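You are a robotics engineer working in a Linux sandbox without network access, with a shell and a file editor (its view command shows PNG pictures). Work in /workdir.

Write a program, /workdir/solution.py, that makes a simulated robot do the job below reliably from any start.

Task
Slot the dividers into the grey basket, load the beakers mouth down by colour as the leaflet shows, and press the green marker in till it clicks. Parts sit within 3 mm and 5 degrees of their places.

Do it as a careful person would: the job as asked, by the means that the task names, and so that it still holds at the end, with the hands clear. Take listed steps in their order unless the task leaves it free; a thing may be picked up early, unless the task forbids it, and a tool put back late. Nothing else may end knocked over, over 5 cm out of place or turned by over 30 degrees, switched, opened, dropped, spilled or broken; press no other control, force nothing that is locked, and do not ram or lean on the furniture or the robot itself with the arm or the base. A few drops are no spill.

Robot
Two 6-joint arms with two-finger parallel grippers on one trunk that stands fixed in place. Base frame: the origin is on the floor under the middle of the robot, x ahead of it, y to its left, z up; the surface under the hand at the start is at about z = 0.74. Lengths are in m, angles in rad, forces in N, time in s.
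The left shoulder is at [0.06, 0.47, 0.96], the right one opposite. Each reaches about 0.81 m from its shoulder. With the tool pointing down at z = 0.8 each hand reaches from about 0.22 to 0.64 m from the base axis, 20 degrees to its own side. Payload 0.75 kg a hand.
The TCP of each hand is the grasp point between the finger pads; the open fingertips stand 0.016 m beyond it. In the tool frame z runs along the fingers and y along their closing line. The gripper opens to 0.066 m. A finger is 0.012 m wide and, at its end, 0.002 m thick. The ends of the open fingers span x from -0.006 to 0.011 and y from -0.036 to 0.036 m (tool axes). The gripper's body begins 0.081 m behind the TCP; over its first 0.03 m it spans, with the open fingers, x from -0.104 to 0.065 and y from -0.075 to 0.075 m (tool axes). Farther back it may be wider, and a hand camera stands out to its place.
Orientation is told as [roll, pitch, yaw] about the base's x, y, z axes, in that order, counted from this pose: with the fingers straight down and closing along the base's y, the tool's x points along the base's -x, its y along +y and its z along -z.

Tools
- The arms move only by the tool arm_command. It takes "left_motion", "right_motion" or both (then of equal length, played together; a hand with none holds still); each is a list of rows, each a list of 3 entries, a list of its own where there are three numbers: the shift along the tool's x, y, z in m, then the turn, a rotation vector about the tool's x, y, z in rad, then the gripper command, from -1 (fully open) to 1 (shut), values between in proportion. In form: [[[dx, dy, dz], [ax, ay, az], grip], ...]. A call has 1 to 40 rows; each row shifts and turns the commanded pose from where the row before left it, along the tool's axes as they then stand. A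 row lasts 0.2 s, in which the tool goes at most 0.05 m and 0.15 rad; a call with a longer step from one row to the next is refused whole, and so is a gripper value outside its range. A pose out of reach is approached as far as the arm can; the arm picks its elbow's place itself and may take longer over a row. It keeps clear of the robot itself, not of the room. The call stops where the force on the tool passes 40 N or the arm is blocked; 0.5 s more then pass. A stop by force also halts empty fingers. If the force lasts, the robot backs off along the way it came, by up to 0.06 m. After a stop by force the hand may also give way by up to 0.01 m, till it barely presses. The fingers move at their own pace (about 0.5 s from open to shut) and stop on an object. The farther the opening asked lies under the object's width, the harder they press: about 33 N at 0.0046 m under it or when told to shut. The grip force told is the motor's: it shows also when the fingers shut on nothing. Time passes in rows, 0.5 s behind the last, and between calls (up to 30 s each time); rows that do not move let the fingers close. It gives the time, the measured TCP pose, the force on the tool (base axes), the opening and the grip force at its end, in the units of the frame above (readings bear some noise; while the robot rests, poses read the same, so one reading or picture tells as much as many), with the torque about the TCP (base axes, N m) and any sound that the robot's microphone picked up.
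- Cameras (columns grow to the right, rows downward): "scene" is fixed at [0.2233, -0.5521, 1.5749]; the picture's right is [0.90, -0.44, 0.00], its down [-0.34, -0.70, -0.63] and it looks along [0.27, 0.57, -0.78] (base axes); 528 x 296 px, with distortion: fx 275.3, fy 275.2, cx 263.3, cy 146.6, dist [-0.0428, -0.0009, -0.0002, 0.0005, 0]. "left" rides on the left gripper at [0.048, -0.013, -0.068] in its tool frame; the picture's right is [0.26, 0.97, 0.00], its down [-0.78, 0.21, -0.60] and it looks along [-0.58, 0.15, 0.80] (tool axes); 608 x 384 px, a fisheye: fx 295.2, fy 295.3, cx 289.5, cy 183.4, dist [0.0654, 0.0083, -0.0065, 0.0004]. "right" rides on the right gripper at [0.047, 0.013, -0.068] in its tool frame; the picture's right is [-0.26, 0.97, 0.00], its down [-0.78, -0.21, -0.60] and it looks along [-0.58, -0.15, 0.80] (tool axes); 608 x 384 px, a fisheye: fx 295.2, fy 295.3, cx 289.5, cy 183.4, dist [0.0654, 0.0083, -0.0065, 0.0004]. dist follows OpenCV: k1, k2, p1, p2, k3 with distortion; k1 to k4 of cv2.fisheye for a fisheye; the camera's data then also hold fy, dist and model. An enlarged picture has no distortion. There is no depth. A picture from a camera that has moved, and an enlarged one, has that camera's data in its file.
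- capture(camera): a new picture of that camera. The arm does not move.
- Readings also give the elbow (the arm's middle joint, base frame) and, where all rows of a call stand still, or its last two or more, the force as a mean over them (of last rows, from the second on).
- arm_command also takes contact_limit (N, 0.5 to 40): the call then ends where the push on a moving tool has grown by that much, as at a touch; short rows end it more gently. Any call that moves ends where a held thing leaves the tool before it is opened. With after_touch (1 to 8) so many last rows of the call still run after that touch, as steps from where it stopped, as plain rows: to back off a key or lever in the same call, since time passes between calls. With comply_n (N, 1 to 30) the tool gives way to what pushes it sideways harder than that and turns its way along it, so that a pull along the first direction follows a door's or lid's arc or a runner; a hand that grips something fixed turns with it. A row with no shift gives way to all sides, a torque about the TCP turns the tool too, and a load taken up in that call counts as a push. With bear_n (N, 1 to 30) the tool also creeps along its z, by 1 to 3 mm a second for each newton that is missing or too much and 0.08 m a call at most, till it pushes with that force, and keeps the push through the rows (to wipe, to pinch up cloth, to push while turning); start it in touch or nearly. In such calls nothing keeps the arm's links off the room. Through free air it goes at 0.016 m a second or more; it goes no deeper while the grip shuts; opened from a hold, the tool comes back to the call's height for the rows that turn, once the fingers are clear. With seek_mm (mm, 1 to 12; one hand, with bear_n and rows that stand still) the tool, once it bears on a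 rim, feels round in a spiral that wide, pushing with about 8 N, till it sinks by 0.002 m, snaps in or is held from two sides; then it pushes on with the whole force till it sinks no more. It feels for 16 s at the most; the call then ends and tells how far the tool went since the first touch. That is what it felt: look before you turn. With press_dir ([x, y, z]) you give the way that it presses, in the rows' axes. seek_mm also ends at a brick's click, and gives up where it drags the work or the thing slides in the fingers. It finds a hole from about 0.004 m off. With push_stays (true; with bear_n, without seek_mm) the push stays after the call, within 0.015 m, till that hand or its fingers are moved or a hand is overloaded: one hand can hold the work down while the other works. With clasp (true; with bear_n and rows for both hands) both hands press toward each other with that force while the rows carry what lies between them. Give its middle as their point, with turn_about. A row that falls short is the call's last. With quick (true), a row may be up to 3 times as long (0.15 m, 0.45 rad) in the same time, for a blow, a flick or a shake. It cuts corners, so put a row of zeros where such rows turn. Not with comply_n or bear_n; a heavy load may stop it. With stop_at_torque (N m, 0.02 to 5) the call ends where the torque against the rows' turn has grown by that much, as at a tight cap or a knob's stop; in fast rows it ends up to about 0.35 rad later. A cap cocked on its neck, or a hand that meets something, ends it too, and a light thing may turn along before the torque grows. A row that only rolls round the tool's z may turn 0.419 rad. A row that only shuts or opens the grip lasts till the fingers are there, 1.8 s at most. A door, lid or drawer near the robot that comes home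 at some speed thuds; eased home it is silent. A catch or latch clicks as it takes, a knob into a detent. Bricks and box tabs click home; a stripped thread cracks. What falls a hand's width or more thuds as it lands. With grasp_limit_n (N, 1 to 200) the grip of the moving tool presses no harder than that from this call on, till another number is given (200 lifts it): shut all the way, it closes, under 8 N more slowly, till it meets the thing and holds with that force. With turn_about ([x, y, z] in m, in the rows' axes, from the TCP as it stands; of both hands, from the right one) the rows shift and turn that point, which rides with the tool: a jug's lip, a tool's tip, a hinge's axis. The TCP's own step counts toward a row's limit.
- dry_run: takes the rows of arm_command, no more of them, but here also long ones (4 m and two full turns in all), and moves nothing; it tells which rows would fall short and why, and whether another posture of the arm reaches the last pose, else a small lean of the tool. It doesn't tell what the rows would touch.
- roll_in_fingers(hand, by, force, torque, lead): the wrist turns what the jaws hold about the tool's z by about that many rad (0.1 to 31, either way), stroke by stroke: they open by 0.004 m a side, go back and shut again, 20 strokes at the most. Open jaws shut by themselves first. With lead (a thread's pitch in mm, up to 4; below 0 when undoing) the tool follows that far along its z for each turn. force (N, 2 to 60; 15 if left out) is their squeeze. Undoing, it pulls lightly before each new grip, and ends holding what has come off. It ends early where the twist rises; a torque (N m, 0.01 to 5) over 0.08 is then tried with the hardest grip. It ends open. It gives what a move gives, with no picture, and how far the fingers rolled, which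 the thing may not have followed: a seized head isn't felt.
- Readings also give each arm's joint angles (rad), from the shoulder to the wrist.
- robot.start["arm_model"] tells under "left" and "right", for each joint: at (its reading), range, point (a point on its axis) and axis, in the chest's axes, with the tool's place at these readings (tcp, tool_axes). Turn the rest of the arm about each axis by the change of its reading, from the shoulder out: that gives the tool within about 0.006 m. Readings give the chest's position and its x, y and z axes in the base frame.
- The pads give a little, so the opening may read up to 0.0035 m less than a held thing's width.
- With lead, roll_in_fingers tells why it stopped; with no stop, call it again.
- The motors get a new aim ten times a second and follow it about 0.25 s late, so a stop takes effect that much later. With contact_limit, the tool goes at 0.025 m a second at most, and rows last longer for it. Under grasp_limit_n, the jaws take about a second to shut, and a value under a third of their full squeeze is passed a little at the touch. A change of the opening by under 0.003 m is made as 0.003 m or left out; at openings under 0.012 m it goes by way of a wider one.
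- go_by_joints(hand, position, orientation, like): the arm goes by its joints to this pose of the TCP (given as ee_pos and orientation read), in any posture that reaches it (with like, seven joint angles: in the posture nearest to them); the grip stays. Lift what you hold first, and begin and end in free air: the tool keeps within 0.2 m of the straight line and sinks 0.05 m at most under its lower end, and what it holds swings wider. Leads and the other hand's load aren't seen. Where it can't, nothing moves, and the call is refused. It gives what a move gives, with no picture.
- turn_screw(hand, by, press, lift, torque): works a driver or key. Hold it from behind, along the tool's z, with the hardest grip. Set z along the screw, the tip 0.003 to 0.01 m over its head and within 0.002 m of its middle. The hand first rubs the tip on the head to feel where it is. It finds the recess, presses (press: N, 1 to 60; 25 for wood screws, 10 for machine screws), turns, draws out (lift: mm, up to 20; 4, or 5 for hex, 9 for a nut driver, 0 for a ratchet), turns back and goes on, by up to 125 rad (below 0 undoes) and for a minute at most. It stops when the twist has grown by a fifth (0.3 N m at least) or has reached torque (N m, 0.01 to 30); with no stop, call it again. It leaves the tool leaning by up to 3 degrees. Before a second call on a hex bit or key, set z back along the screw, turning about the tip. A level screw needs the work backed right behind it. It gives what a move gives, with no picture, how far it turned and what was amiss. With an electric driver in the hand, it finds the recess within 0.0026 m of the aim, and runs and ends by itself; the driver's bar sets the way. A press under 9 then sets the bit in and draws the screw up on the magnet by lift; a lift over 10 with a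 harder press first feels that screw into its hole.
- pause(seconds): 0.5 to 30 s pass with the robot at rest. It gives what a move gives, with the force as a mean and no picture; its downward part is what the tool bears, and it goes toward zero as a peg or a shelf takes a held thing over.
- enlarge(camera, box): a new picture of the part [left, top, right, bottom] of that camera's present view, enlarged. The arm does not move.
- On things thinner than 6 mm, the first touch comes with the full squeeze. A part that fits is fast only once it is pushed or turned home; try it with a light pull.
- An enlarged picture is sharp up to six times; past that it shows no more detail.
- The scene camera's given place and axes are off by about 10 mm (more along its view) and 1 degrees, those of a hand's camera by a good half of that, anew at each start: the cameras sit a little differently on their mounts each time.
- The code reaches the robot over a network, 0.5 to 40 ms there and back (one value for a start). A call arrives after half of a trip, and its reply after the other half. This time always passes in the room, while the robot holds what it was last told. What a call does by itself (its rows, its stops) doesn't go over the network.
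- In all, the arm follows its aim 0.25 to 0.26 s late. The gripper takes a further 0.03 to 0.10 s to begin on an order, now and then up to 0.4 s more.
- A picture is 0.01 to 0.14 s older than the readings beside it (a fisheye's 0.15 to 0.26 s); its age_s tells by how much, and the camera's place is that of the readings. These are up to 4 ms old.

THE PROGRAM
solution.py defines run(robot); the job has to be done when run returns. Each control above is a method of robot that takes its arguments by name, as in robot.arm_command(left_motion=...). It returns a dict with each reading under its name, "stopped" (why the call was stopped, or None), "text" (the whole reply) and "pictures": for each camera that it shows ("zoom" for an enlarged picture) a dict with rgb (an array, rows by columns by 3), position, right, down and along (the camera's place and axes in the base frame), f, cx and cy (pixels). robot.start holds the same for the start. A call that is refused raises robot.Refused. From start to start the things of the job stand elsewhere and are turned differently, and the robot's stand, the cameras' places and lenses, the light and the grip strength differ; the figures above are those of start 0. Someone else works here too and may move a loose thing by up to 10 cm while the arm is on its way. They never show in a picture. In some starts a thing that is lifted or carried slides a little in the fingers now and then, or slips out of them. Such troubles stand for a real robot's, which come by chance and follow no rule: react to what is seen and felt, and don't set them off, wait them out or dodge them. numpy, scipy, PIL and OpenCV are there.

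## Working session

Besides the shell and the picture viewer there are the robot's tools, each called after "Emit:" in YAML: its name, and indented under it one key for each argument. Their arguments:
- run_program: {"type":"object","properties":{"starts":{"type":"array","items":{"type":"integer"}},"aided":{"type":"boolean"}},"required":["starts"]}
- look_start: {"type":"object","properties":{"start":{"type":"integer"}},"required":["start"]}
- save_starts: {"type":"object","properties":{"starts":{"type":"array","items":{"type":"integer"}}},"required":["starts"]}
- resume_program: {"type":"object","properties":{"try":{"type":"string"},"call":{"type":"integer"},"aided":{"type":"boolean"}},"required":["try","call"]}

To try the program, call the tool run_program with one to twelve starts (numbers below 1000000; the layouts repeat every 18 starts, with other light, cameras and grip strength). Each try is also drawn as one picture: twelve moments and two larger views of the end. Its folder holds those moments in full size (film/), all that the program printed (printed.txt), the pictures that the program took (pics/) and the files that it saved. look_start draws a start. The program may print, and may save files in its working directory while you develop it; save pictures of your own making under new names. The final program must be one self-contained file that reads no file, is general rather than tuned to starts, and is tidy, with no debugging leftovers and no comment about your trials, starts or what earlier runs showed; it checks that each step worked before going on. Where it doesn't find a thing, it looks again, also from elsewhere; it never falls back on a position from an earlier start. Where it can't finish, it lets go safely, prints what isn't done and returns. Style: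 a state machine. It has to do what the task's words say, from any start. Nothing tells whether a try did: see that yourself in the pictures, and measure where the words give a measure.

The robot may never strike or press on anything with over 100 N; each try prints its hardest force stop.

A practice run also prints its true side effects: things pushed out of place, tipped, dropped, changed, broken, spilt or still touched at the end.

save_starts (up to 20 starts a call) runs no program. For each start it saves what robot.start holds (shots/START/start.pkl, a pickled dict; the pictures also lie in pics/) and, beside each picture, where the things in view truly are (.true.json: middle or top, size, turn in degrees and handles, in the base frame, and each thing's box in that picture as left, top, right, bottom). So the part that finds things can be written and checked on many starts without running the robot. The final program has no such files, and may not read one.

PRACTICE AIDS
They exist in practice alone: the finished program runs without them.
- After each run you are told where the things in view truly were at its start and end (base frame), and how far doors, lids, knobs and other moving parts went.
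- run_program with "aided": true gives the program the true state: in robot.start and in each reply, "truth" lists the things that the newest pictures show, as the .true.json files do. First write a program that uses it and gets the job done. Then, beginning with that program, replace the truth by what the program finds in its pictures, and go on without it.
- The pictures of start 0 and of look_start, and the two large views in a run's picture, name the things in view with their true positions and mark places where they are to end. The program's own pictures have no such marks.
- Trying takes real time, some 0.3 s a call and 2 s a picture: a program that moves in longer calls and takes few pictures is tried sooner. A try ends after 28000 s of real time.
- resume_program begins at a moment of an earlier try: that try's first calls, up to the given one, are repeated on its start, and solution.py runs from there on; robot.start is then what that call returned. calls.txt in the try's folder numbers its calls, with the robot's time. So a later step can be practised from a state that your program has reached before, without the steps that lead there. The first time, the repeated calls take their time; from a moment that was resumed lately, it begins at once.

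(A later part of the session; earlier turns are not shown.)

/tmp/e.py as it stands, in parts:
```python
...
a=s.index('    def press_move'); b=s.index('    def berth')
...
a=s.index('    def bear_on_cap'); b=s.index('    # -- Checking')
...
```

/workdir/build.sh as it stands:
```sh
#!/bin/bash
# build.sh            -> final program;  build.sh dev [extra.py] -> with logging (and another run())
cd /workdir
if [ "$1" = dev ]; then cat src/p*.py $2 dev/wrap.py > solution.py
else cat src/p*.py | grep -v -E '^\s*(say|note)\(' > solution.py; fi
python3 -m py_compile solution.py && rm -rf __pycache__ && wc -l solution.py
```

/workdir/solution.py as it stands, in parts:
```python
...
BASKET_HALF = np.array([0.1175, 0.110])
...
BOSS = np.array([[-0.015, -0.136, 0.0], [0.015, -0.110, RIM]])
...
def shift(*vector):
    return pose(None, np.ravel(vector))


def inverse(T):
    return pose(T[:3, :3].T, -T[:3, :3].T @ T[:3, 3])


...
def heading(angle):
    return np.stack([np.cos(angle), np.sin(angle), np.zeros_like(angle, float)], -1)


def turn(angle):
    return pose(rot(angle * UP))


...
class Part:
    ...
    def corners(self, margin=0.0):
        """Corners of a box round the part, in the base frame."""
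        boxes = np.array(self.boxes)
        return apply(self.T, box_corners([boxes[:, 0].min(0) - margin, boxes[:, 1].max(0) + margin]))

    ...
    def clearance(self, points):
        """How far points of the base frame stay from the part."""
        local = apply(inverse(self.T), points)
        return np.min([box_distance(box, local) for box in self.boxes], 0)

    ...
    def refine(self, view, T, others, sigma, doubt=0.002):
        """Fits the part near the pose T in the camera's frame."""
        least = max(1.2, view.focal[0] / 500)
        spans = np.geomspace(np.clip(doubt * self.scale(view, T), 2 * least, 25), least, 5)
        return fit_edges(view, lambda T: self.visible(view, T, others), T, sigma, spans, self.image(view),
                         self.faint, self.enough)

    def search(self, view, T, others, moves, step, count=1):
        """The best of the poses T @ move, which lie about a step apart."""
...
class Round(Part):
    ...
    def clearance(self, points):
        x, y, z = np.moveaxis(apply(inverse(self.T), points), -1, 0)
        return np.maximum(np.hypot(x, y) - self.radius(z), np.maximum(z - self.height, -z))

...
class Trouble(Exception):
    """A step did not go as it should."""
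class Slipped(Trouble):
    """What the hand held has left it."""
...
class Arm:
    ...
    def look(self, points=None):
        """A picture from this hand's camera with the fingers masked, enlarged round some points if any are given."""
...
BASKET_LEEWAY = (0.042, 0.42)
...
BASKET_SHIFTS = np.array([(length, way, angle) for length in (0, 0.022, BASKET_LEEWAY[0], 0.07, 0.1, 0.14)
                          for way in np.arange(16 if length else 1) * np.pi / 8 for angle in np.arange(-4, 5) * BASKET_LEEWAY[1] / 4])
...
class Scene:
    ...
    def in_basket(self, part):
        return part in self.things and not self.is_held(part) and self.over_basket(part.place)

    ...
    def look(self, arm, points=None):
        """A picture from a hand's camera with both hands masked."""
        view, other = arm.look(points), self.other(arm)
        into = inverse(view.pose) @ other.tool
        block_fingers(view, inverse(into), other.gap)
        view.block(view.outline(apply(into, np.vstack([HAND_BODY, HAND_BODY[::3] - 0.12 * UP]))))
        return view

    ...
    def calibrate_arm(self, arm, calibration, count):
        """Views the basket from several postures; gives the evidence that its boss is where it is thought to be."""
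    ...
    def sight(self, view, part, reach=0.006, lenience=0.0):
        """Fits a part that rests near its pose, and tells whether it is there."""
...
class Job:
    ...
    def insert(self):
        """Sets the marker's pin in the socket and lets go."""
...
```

```bash
cd /workdir && cat src/p2_vision.py
```

```text
# ----------------------------------------------------------------------------------------------
# Pictures and edge models
# ----------------------------------------------------------------------------------------------

def lookup(image, uv):
    """Interpolated values of an image at any array of pixel positions."""
    flat = np.float32(uv).reshape(-1, 2)
    count = len(flat)
    grid = np.zeros((-(-count // 1024) * 1024 + 1024, 2), np.float32)
    grid[:count] = flat
    values = cv2.remap(image, grid.reshape(-1, 1024, 2), None, cv2.INTER_LINEAR, borderMode=cv2.BORDER_REPLICATE)
    return values.reshape((-1,) + image.shape[2:])[:count].reshape(uv.shape[:-1] + image.shape[2:])


class View:
    """A picture, its lens, the camera's pose and a mask of the pixels that are not to be used."""

    def __init__(self, picture):
        self.rgb = picture['rgb']
        self.size = np.array(self.rgb.shape[1::-1])
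        self.focal = np.array([picture['f'], picture.get('fy', picture['f'])])
        self.centre = np.array([picture['cx'], picture['cy']])
        self.lens = picture.get('model')
        self.dist = picture.get('dist')
        axes = np.transpose([picture['right'], picture['down'], picture['along']])
        self.pose = pose(Rotation.from_matrix(axes).as_matrix(), picture['position'])
        self.log_rgb = np.log(cv2.GaussianBlur(np.float32(self.rgb), (0, 0), 0.7) + 8)
        self.grey = np.log(cv2.GaussianBlur(np.float32(self.rgb).mean(2), (0, 0), 0.7) + 15)
        self.blocked, self.height_doubt = np.zeros(self.rgb.shape[:2], np.uint8), 0.0025

    def colours(self):
        return Colours(self)

    def _stretch(self, t):
        k, t2 = self.dist, t * t
        if self.lens == 'fisheye':
            return 1 + t2 * (k[0] + t2 * (k[1] + t2 * (k[2] + t2 * k[3])))
        return 1 + np.minimum(t2, 2) * (k[0] + np.minimum(t2, 2) * k[1]) if self.lens else 1

    def project(self, points):
        """Pixels of points given in the camera's frame."""
        r = np.hypot(points[..., 0], points[..., 1]) + 1e-12
        if self.lens == 'fisheye':
            t = np.minimum(np.arctan2(r, points[..., 2]), 1.8)
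        else:
            t = r / np.maximum(points[..., 2], 1e-4)
        return points[..., :2] * (t * self._stretch(t) / r)[..., None] * self.focal + self.centre

    def rays(self, uv):
        """Unit directions of pixels, in the camera's frame."""
        xy = (np.asarray(uv, float) - self.centre) / self.focal
        r = np.linalg.norm(xy, axis=-1, keepdims=True) + 1e-12
        t = r
        for _ in range(8):
            t = r / self._stretch(t)
        angle = t if self.lens == 'fisheye' else np.arctan(t)
        return np.concatenate([xy / r * np.sin(angle), np.cos(angle)], -1)

    def pixels_of(self, points):
        """Pixels of points given in the base frame."""
        return self.project(apply(inverse(self.pose), points))

    def ground(self, uv, z):
        """Where pixels meet the level plane at height z, in the base frame."""
        rays = self.rays(uv) @ self.pose[:3, :3].T
        return self.pose[:3, 3] + rays * ((z - self.pose[2, 3]) / np.minimum(rays[..., 2:], -1e-3))

    def overlooks(self, point, steepness=0.4):
        """Whether a point is near enough, and seen steeply enough, for the view to be trusted about it."""
        way = self.pose[:3, 3] - point
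        return np.linalg.norm(way) < min(0.55, way[2] / steepness)

    def inside(self, uv, margin=4):
        return np.all((uv >= margin) & (uv < self.size - 1 - margin), -1)

    def usable(self, uv):
        return self.inside(uv) & (lookup(self.blocked, uv) == 0)

    def outline(self, points):
        """Mask of the convex hull of points given in the camera's frame."""
        i, j = np.triu_indices(len(points), 1)
        steps = np.linspace(0, 1, 9)[:, None, None]
        dense = (points[i] + steps * (points[j] - points[i])).reshape(-1, 3)
        dense = dense[dense[:, 2] > 0.003]
        mask = np.zeros_like(self.blocked)
        if len(dense) > 2:
            cv2.fillConvexPoly(mask, cv2.convexHull(np.int32(np.clip(self.project(dense), -4000, 4000))), 255)
        return mask

    def block(self, mask, margin=4):
        disc = cv2.getStructuringElement(cv2.MORPH_ELLIPSE, (2 * margin + 1,) * 2)
        self.blocked |= cv2.dilate(np.uint8(mask > 0) * 255, disc)


class Edges:
    """Sample points on the edges of a part, in its own frame.

    Each has a direction, the normal of the face that must look at the camera (or zeros), the way to
    its brighter side (or zeros) and a weight for telling the right match from a wrong one.
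    """

    def __init__(self, rows=None):
        self.rows = np.zeros((0, 13)) if rows is None else rows

    point = property(lambda self: self.rows[:, 0:3])
    along = property(lambda self: self.rows[:, 3:6])
    face = property(lambda self: self.rows[:, 6:9])
    bright = property(lambda self: self.rows[:, 9:12])
    weight = property(lambda self: self.rows[:, 12])

    def __len__(self):
        return len(self.rows)

    def __getitem__(self, index):
        return Edges(self.rows[index])

    def __add__(self, other):
        return Edges(np.vstack([self.rows, other.rows]))

    def moved(self, T):
        turned = [v @ T[:3, :3].T for v in (self.along, self.face, self.bright)]
        return Edges(np.column_stack([apply(T, self.point), *turned, self.weight]))

    def line(self, a, b, step, face=(0, 0, 0), bright=(0, 0, 0), weight=1.0):
        a, b = np.array(a, float), np.array(b, float)
        count = max(1, round(np.linalg.norm(b - a) / step))
        points = a + (np.arange(count)[:, None] + 0.5) / count * (b - a)
        rest = np.tile(np.r_[unit(b - a), face, bright, weight], (count, 1))
        self.rows = np.vstack([self.rows, np.hstack([points, rest])])

    def add(self, points, along, bright=(0, 0, 0), weight=1.0):
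        rows = np.zeros((len(points), 13))
        rows[:, 0:3], rows[:, 3:6], rows[:, 9:12], rows[:, 12] = points, along, bright, weight
        self.rows = np.vstack([self.rows, rows])

    def rectangle(self, centre, u, v, step, face, outside=0, weight=1.0):
        """Sides of centre +-u +-v; outside is 1 if the outside is the brighter, -1 if the darker."""
        centre, u, v = (np.array(x, float) for x in (centre, u, v))
        for out, side in ((u, v), (-u, v), (v, u), (-v, u)):
            self.line(centre + out - side, centre + out + side, step, face, outside * unit(out), weight)

    def arc(self, radius, z, angles, outside=0, weight=1.0):
        out = heading(angles)
        self.add(radius * out + z * UP, heading(angles + np.pi / 2), outside * out, weight)


def edge_frames(view, edges, T):
    """Pixels of the edges, their normals towards the brighter side, and which have such a side."""
    placed = edges.moved(T)
    uv = view.project(placed.point)
    tangent = unit(view.project(placed.point + 1e-4 * placed.along) - uv)
    normal = tangent[:, ::-1] * [-1, 1]
    side = ((view.project(placed.point + 1e-4 * placed.bright) - uv) * normal).sum(1)
    return uv, normal * np.where(side < 0, -1, 1)[:, None], edges.bright.any(1)


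def find_steps(image, uv, normal, signed, span, enough):
    """Offset and strength of the nearest good step in the image along each normal."""
    offsets = np.arange(-span - 1.5, span + 1.6, 0.5)
    line = uv[:, None] + normal[:, None] * offsets[:, None]
    tangent = (normal[:, ::-1] * [-1, 1])[:, None]
    profile = sum(lookup(image, line + k * tangent) for k in (-1.3, 0, 1.3)) / 3
    slope, offsets = profile[:, 3:] - profile[:, :-3], offsets[1:-2] + 0.25
    slope = np.where(signed[:, None], slope, np.abs(slope))
    peak = (slope[:, 1:-1] >= slope[:, :-2]) & (slope[:, 1:-1] > slope[:, 2:])
    merit = peak * np.clip(slope[:, 1:-1], 0, enough) * np.exp(-0.5 * (offsets[1:-1] / span) ** 2)
    rows, best = np.arange(len(uv)), merit.argmax(1) + 1
    before, top, after = (slope[rows, best + k] for k in (-1, 0, 1))
    fine = 0.25 * (before - after) / np.minimum(before - 2 * top + after, -1e-9)
    return offsets[best] + np.clip(fine, -0.5, 0.5), np.where(merit.max(1) > 0, top, 0)


def pose_jacobian(view, points, normal, T):
    """Change of the points' pixels along their normals with a small motion in the part's frame."""
    uv = view.project(apply(T, points))
    slope = np.stack([((view.project(apply(T, points + 1e-5 * e)) - uv) * normal).sum(1) for e in np.eye(3)], 1) / 1e-5
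    return np.hstack([slope, np.cross(points, slope)])


class Fit:
    """A part's pose in the camera's frame, how sure it is, and the share of edges that matched."""

    def __init__(self, T, information=np.zeros((6, 6)), match=0.0, count=0):
        self.T, self.information, self.match, self.count = T, information, match, count


def best_fit(fits):
    return max(fits, key=lambda fit: fit.match, default=Fit(np.eye(4)))


def sureness(*sigma):
    """The information matrix of a pose with these doubts along and about its axes."""
    return np.diag(np.array(sigma, float) ** -2)


def fit_edges(view, shape, T, sigma, spans, image=None, faint=0.025, enough=0.2):
    """Refines the pose T of a part in the camera's frame; sigma tells how far T may be off.

    shape(T) gives the edges that are to be seen at a pose.
    """
    image = view.grey if image is None else image
    start, prior = T, sureness(*sigma) if np.ndim(sigma) == 1 else sigma
    information, match, count = np.zeros((6, 6)), 0.0, 0
    for span in spans:
        edges = shape(T)
        if len(edges) < 8:
            return Fit(T)
        uv, normal, signed = edge_frames(view, edges, T)
        offset, strength = find_steps(image, uv, normal, signed, span, enough)
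        target, found = uv + normal * offset[:, None], strength > faint
        for _ in range(4):
            error = ((target - view.project(apply(T, edges.point))) * normal).sum(1)
            weight = found / (1 + (error / (0.3 * span)) ** 2) ** 2 / max(0.6, 0.4 * span) ** 2
            J = pose_jacobian(view, edges.point, normal, T)
            information = J.T @ (J * weight[:, None])
            pull = J.T @ (weight * error) - prior @ pose_vector(inverse(start) @ T)
            T = T @ small_pose(np.linalg.solve(information + prior, pull))
        good = found & (np.abs(error) < 0.8 * view.focal[0] / 300)
        match, count = good @ edges.weight / edges.weight.sum(), int(good.sum())
    return Fit(T, information, match, count)


def search_edges(view, edges, T, moves, blur, image=None, enough=0.15):
    """Scores poses T @ move by the contrast that they put under the edges."""
    image = cv2.GaussianBlur(view.grey if image is None else image, (0, 0), blur)
    slopes = np.dstack([cv2.Sobel(image, cv2.CV_32F, *d) for d in ((1, 0), (0, 1))]) * blur * 0.31
    slopes[view.blocked > 0] = 0
    slopes[[0, -1]] = slopes[:, [0, -1]] = 0
    _, normal, signed = edge_frames(view, edges, T)
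    scores = []
    for chunk in np.array_split(T @ moves, 1 + len(moves) * len(edges) // 200000):
        slope = lookup(slopes, view.project(apply_each(chunk, edges.point)))
        across = (slope * normal).sum(-1)
        sideways = np.abs((slope * normal[:, ::-1] * [-1, 1]).sum(-1))
        merit = np.clip(np.where(signed, across, np.abs(across)) - sideways, -enough, enough)
        scores.append(merit @ edges.weight / edges.weight.sum() / enough)
    return np.concatenate(scores)


def level_moves(reach, step, swing=0.0, swing_step=1.0):
    """A lattice of shifts and turns in a part's level plane."""
    ticks = np.arange(-round(reach / step), round(reach / step) + 1) * step
    turns = np.arange(-round(swing / swing_step), round(swing / swing_step) + 1) * swing_step
    return small_pose(np.array([(x, y, 0, 0, 0, yaw) for y, x, yaw in itertools.product(ticks, ticks, turns)]))


def best_apart(moves, scores, count, distance):
    """The best moves that lie at least some way from each other."""
    chosen, scores = [], scores.copy()
    for _ in range(count):
        best = scores.argmax()
        if scores[best] == -np.inf:
            break
        chosen.append(moves[best])
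        scores[np.linalg.norm(moves[:, :3, 3] - moves[best, :3, 3], axis=1) < distance] = -np.inf
    return chosen


class Plan:
    """A view laid out on a level plane of the base frame: rows along x, columns along y."""

    def __init__(self, view, z, low=(0.10, -0.70), high=(0.95, 0.85), step=0.004):
        self.low, self.step = np.array(low), step
        x, y = np.meshgrid(*(np.arange(a, b, step) for a, b in zip(low, high)), indexing='ij')
        points = apply(inverse(view.pose), np.dstack([x, y, np.full_like(x, z)]))
        self.uv = view.project(points)
        self.seen = view.usable(self.uv) & (points[..., 2] > 0.02)

    def of(self, image):
        return lookup(image, self.uv) * self.seen

    def match(self, image, template, half, yaws, count, apart, least):
        """Best (x, y, yaw) for a pattern template(x, y) of the given half size."""
        ticks = np.arange(-round(half / self.step), round(half / self.step) + 1) * self.step
        x, y = np.meshgrid(ticks, ticks, indexing='ij')
        scores = []
        for yaw in yaws:
            kernel = np.float32(template(x * np.cos(yaw) + y * np.sin(yaw), y * np.cos(yaw) - x * np.sin(yaw)))
            kernel /= kernel[kernel > 0].sum()
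            scores.append(cv2.filter2D(np.float32(image), -1, kernel, borderType=cv2.BORDER_CONSTANT))
        best, which = np.max(scores, 0), np.argmax(scores, 0)
        cells = [tuple(np.int32((spot - self.low) / self.step + 0.5)) for spot in self.peaks(best, count, apart, least)]
        return [(*(self.low + np.array(cell) * self.step), yaws[which[cell]]) for cell in cells]

    def peaks(self, score, count, apart, least):
        """The (x, y) of the highest scores that lie some way apart."""
        score, found = np.float32(score).copy(), []
        while len(found) < count and score.max() > least:
            i, j = np.unravel_index(score.argmax(), score.shape)
            found.append(self.low + np.array([i, j]) * self.step)
            cv2.circle(score, (int(j), int(i)), round(apart / self.step), -1e9, -1)
        return found


class Colours:
    """A view's colours, taken against the table's so that light and colour cast drop out."""

    def __init__(self, view):
        rgb = view.log_rgb
        level = rgb.mean(2)
        plain = (np.ptp(rgb, axis=2) < 0.4) & (view.blocked == 0)
        plain &= level >= np.percentile(level[plain], 75) if plain.any() else True
        table = np.median(rgb[plain], 0) if plain.any() else np.full(3, 5.2)
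        self.level = level - table.mean()
        red, green, blue = np.moveaxis(rgb - table, 2, 0)
        self.strength = {'red': red - np.maximum(green, blue) - np.abs(green - blue),
                         'yellow': np.minimum(red, green + 0.2) - blue,
                         'blue': blue - red,
                         'green': green - np.maximum(red, blue)}
        self.vivid = np.ptp(rgb - table, axis=2)
        self.cold = blue - red
        light = cv2.GaussianBlur(np.float32(view.rgb / (np.exp(table) - 8)) ** 1.5, (0, 0), 0.7)
        red, green, blue = np.moveaxis(light, 2, 0)
        self.excess = {'red': red - green, 'yellow': green - blue, 'blue': blue - red, 'green': green - red}

    def mask(self, colour):
        """The pixels that have a colour, also where glare makes it pale."""
        strength = self.strength[colour] / {'red': 0.35, 'yellow': 0.8, 'blue': 0.55, 'green': 0.22}[colour]
        return (strength > 1) | ((strength > 0.3) & (self.excess[colour] > 0.36))


def brink_lengths(view, lines):
    """For some lines on the table, the length along which a view shows table behind and darker ground before them."""
    y = np.arange(-0.3, 0.45, 0.01)
    sides = [np.column_stack([np.full_like(y, x), y, 0 * y]) for x in (0.005, -0.005, -0.02)]
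    uv = view.pixels_of(np.array([apply_each(lines, side) for side in sides]))
    behind, *before = lookup(view.colours.level, uv)
    return 0.01 * (view.usable(uv).all(0) & (behind > -0.3) & (np.max(before, 0) < behind - 0.18)).sum(1)


# ----------------------------------------------------------------------------------------------
# The fingers, as the hand's own camera sees them
# ----------------------------------------------------------------------------------------------

# One finger in the tool's frame, y counted outwards from the tip's inner face.
FINGER_LINES = (((0.01399, 0.01397, -0.01246), (0.00842, 0.00239, 0.01453)),
                ((0.00485, 0.0001, 0.01544), (-0.00355, 0.0001, 0.01462)),
                ((-0.00179, 0.00021, 0.01349), (-0.02196, 0.00583, -0.04258)))
FINGER_HULLS = (((0.007, 0, 0.016), (0.007, 0.0025, 0.016), (-0.003, 0, 0.016), (0.015, 0.016, -0.016),
                 (0.016, 0.003, -0.016), (-0.026, 0.007, -0.05), (-0.026, 0.03, -0.05), (0.018, 0.03, -0.05)),
                tuple((x, y, z) for x, z in ((0.015, -0.016), (0.024, -0.028), (0.027, -0.037), (0.022, -0.05),
                                             (0.02, -0.075), (-0.026, -0.075), (-0.026, -0.05))
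                      for y in (0.005, 0.016 if z > -0.02 else 0.03)))


def finger_points(points, side, gap):
    return (np.array(points) + [0, gap / 2, 0]) * [1, side, 1]


def block_fingers(view, mount, gap):
    for side in (-1, 1):
        for hull in FINGER_HULLS:
            view.block(view.outline(apply(inverse(mount), finger_points(hull, side, gap))), 5)


def finger_edges(gap):
    edges = Edges()
    for side in (-1, 1):
        for line, step, out in zip(FINGER_LINES, (0.002, 0.0011, 0.0024), ((0, side, 1), UP, (-1, -side, 0))):
            a, b = finger_points(line, side, gap)
            edges.line(a + 0.08 * (b - a), b - 0.08 * (b - a), step, bright=out)
    return edges


def fit_mount(view, nominal, gap):
    """The tool's pose in the camera's frame, from the outline of the open fingers."""
    edges, T = finger_edges(gap), inverse(nominal)
    ticks = np.arange(-12, 13) * 0.001
    moves = np.array([shift(nominal[:3, :3] @ [x, y, 1.8 * z]) for x, y, z in itertools.product(ticks, repeat=3)])
    T = T @ moves[search_edges(view, edges, T, moves, 1.8, enough=0.6).argmax()]
    return fit_edges(view, lambda T: edges, T, [0.004] * 3 + [0.008] * 3, (4, 2.5, 1.5, 1.5), faint=0.1, enough=0.6)
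```

```bash
cd /workdir && ./build.sh && (python3 -m pyflakes solution.py 2>&1 | head) ; cat > /tmp/unused.py <<'E'
import ast,collections,re
src=open('/workdir/solution.py').read(); t=ast.parse(src)
uses=collections.Counter()
for n in ast.walk(t):
    if isinstance(n,ast.Name) and isinstance(n.ctx,ast.Load): uses[n.id]+=1
    if isinstance(n,ast.Attribute) and isinstance(n.ctx,ast.Load): uses[n.attr]+=1
    if isinstance(n,ast.keyword) and n.arg: uses[n.arg]+=0
for n in ast.walk(t):
    if isinstance(n,(ast.FunctionDef,ast.ClassDef)) and not uses[n.name] and not n.name.startswith('__'): print('def unused',n.name,n.lineno)
    if isinstance(n,ast.Attribute) and isinstance(n.ctx,ast.Store) and not uses[n.attr]: print('attr unused',n.attr,n.lineno)
    if isinstance(n,ast.Name) and isinstance(n.ctx,ast.Store) and not uses[n.id] and n.id!='_': print('name unused',n.id,n.lineno)
for f in ast.walk(t):
    if isinstance(f,ast.FunctionDef):
        loads={n.id for n in ast.walk(f) if isinstance(n,ast.Name) and isinstance(n.ctx,ast.Load)}
        st={n.id for n in ast.walk(f) if isinstance(n,ast.Name) and isinstance(n.ctx,ast.Store)}|{a.arg for a in f.args.args}
        for x in st-loads-{'_','self'}: print('local unused',f.name,x,f.lineno)
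print('longest line',max(map(len,src.splitlines())), sum(len(l)>130 for l in src.splitlines()))
print([l for l in src.splitlines() if re.search(r'\b(say|note)\(|truth|TODO',l)])
E
python3 /tmp/unused.py
```

```text
2829 solution.py
python3.13: No module named pyflakes
def unused choose 2387
def unused pick 2460
def unused drag 2496
def unused nudge 2510
def unused slot 2628
def unused set_down 2650
def unused insert 2668
def unused press 2721
def unused check 2752
def unused inspect 2769
def unused recover 2785
def unused finish 2820
longest line 140 8
[]
```

```bash
cd /workdir && grep -A45 "1006.5 TROUBLE" runs/037_start1018/say.txt | grep -E "move|stray|right(ing)|found|[A-Z]{4}|placed|gap" | cut -c1-150; awk 'length>130 {print FILENAME": "FNR": "$0}' src/*.py | grep -v -E ": +(say|note)\("
```

```text
1006.5 TROUBLE the yellow beaker has left the right hand
1006.5 RECOVER
1019.5 found yellow beaker [320.3 -39.8 740. ]
1019.5 CHOOSE
1019.5 move right yellow beaker from [ 561.89 -346.58  740.  ] to [512.22 -27.47 746.  ] final tilt 0.30
1019.5 PICK
1041.2   gap 46.9 [-2.35 -1.02 -4.46  1.18 11.87  0.88]
1066.5 CHECK
1076.6 placed yellow beaker [0.88 0.  ] True
1076.6 CHOOSE
1076.6 move right yellow beaker from [ 594.54 -176.64  740.  ] to [513.45  48.   746.  ] final tilt 0.55
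1076.6 PICK
1091.0   gap 47.300000000000004 [-0.54 -0.87 -0.39 -5.35 -2.42 11.89]
src/p3_parts.py: 123:             fits += [self.refine(view, start, others, prior, 1.4 * step) for start in self.search(view, T, others, moves, step, 2)]
src/p5_plan.py: 21:                           for way in np.arange(16 if length else 1) * np.pi / 8 for angle in np.arange(-4, 5) * BASKET_LEEWAY[1] / 4])
src/p5_plan.py: 241:         near = [part for part in scene.things if isinstance(part, Beaker) and not part.toppled and beaker.clearance(part.place) < 0.13]
src/p5_plan.py: 334:         goals = np.array([shift(length * heading(way)) @ self.scene.basket_home @ turn(angle) for length, way, angle in BASKET_SHIFTS])
src/p6_scene.py: 44:         return abs(x) < BASKET_HALF[0] and BOSS[0, 1] * (abs(x) < BOSS[1, 0]) - BASKET_HALF[1] * (abs(x) >= BOSS[1, 0]) < y < BASKET_HALF[1]
src/p6_scene.py: 227:         evidence = sum(self.calibrate_arm(arm, calibration, count) for arm, count in ((self.left, 6), (self.right, 6), (self.left, 1)))
src/p7_job.py: 152:             there = part in scene.things and (scene.sight(scene.look(arm, part.corners(0.012)), part, 0.009, shade) or part.toppled)
src/p7_job.py: 500:         unseen = {part: inverse(scene.basket.T) @ part.T for part in scene.things if isinstance(part, Beaker) and scene.in_basket(part)}
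```

```bash
cd /workdir && cp -r src /tmp/src_037 && python3 - <<'E'
import sys; sys.path.insert(0,'/workdir/dev'); from ed import sub
sub('p3', """            fits += [self.refine(view, start, others, prior, 1.4 * step) for start in self.search(view, T, others, moves, step, 2)]
""", """            starts = self.search(view, T, others, moves, step, 2)
            fits += [self.refine(view, start, others, prior, 1.4 * step) for start in starts]
""")
sub('p5', """                          for way in np.arange(16 if length else 1) * np.pi / 8 for angle in np.arange(-4, 5) * BASKET_LEEWAY[1] / 4])
""", """                          for way in np.arange(16 if length else 1) * np.pi / 8
                          for angle in np.arange(-4, 5) * BASKET_LEEWAY[1] / 4])
""")
sub('p5', """        near = [part for part in scene.things if isinstance(part, Beaker) and not part.toppled and beaker.clearance(part.place) < 0.13]
""", """        near = [part for part in scene.things
                if isinstance(part, Beaker) and not part.toppled and beaker.clearance(part.place) < 0.13]
""")
sub('p5', """        goals = np.array([shift(length * heading(way)) @ self.scene.basket_home @ turn(angle) for length, way, angle in BASKET_SHIFTS])
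""", """        home = self.scene.basket_home
        goals = np.array([shift(length * heading(way)) @ home @ turn(angle) for length, way, angle in BASKET_SHIFTS])
""")
sub('p6', """        return abs(x) < BASKET_HALF[0] and BOSS[0, 1] * (abs(x) < BOSS[1, 0]) - BASKET_HALF[1] * (abs(x) >= BOSS[1, 0]) < y < BASKET_HALF[1]
""", """        least = BOSS[0, 1] if abs(x) < BOSS[1, 0] else -BASKET_HALF[1]
        return abs(x) < BASKET_HALF[0] and least < y < BASKET_HALF[1]
""")
sub('p6', """        evidence = sum(self.calibrate_arm(arm, calibration, count) for arm, count in ((self.left, 6), (self.right, 6), (self.left, 1)))
""", """        rounds = (self.left, 6), (self.right, 6), (self.left, 1)
        evidence = sum(self.calibrate_arm(arm, calibration, count) for arm, count in rounds)
""")
sub('p7', """            there = part in scene.things and (scene.sight(scene.look(arm, part.corners(0.012)), part, 0.009, shade) or part.toppled)
""", """            there = part in scene.things
            there = there and (scene.sight(scene.look(arm, part.corners(0.012)), part, 0.009, shade) or part.toppled)
""")
sub('p7', """        unseen = {part: inverse(scene.basket.T) @ part.T for part in scene.things if isinstance(part, Beaker) and scene.in_basket(part)}
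""", """        unseen = {part: inverse(scene.basket.T) @ part.T for part in scene.things
                  if isinstance(part, Beaker) and scene.in_basket(part)}
""")
sub('p7', "except (Trouble, self.robot.Refused) as trouble:", "except (Trouble, self.robot.Refused, np.linalg.LinAlgError) as trouble:")
E
./build.sh && python3 /tmp/unused.py | tail -2; sed -n 1,12p solution.py; grep -n "class Slipped" -A2 solution.py; grep -c Slipped solution.py
```

```text
2837 solution.py
longest line 130 0
[]
"""Slots four dividers into the basket, loads nine beakers by colour and presses the marker home.

The joint readings are only roughly right, so every grasp and every insertion is aimed with the
camera of the hand that does it: models of the parts are fitted to the edges in its pictures.
"""
import collections
import enum
import functools
import itertools

import cv2
import numpy as np
1072:class Slipped(Trouble):
1073-    """What the hand held has left it."""
1074-
2
```

```bash
cd /workdir && python3 - <<'E'
import sys; sys.path.insert(0,'/workdir/dev'); from ed import sub
sub('p4', '''class Slipped(Trouble):
    """What the hand held has left it."""


''', '')
sub('p4', "raise Slipped(", "raise Trouble(")
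E
./build.sh && cp solution.py /tmp/sol_final1.py && md5sum solution.py; ls runs/037_start1012 runs/037_start1012/film; ls runs/037_start1012/pics | tail -4; tail -3 runs/037_start1012/calls.txt | cut -c1-200; df -h /workdir | tail -1; du -sh runs
```

```text
2833 solution.py
cb7d9c6ae8ac669fe84fcb98ecef4b87  solution.py
runs/037_start1012:
calls.txt
film
film.png
log.pkl
pics
printed.txt
say.txt
solution.py

runs/037_start1012/film:
00_0s.png
01_50s.png
02_133s.png
03_210s.png
04_315s.png
05_545s.png
06_647s.png
07_794s.png
08_906s.png
09_1056s.png
10_1340s.png
11_1372s.png
987_left.json
987_left.png
989_zoom.json
989_zoom.png
1027 1367.9 s capture
1028 1372.2 s arm_command
1029 1372.2 s capture
/dev/vda        252G   18G   64G  22% /
17G	runs
```

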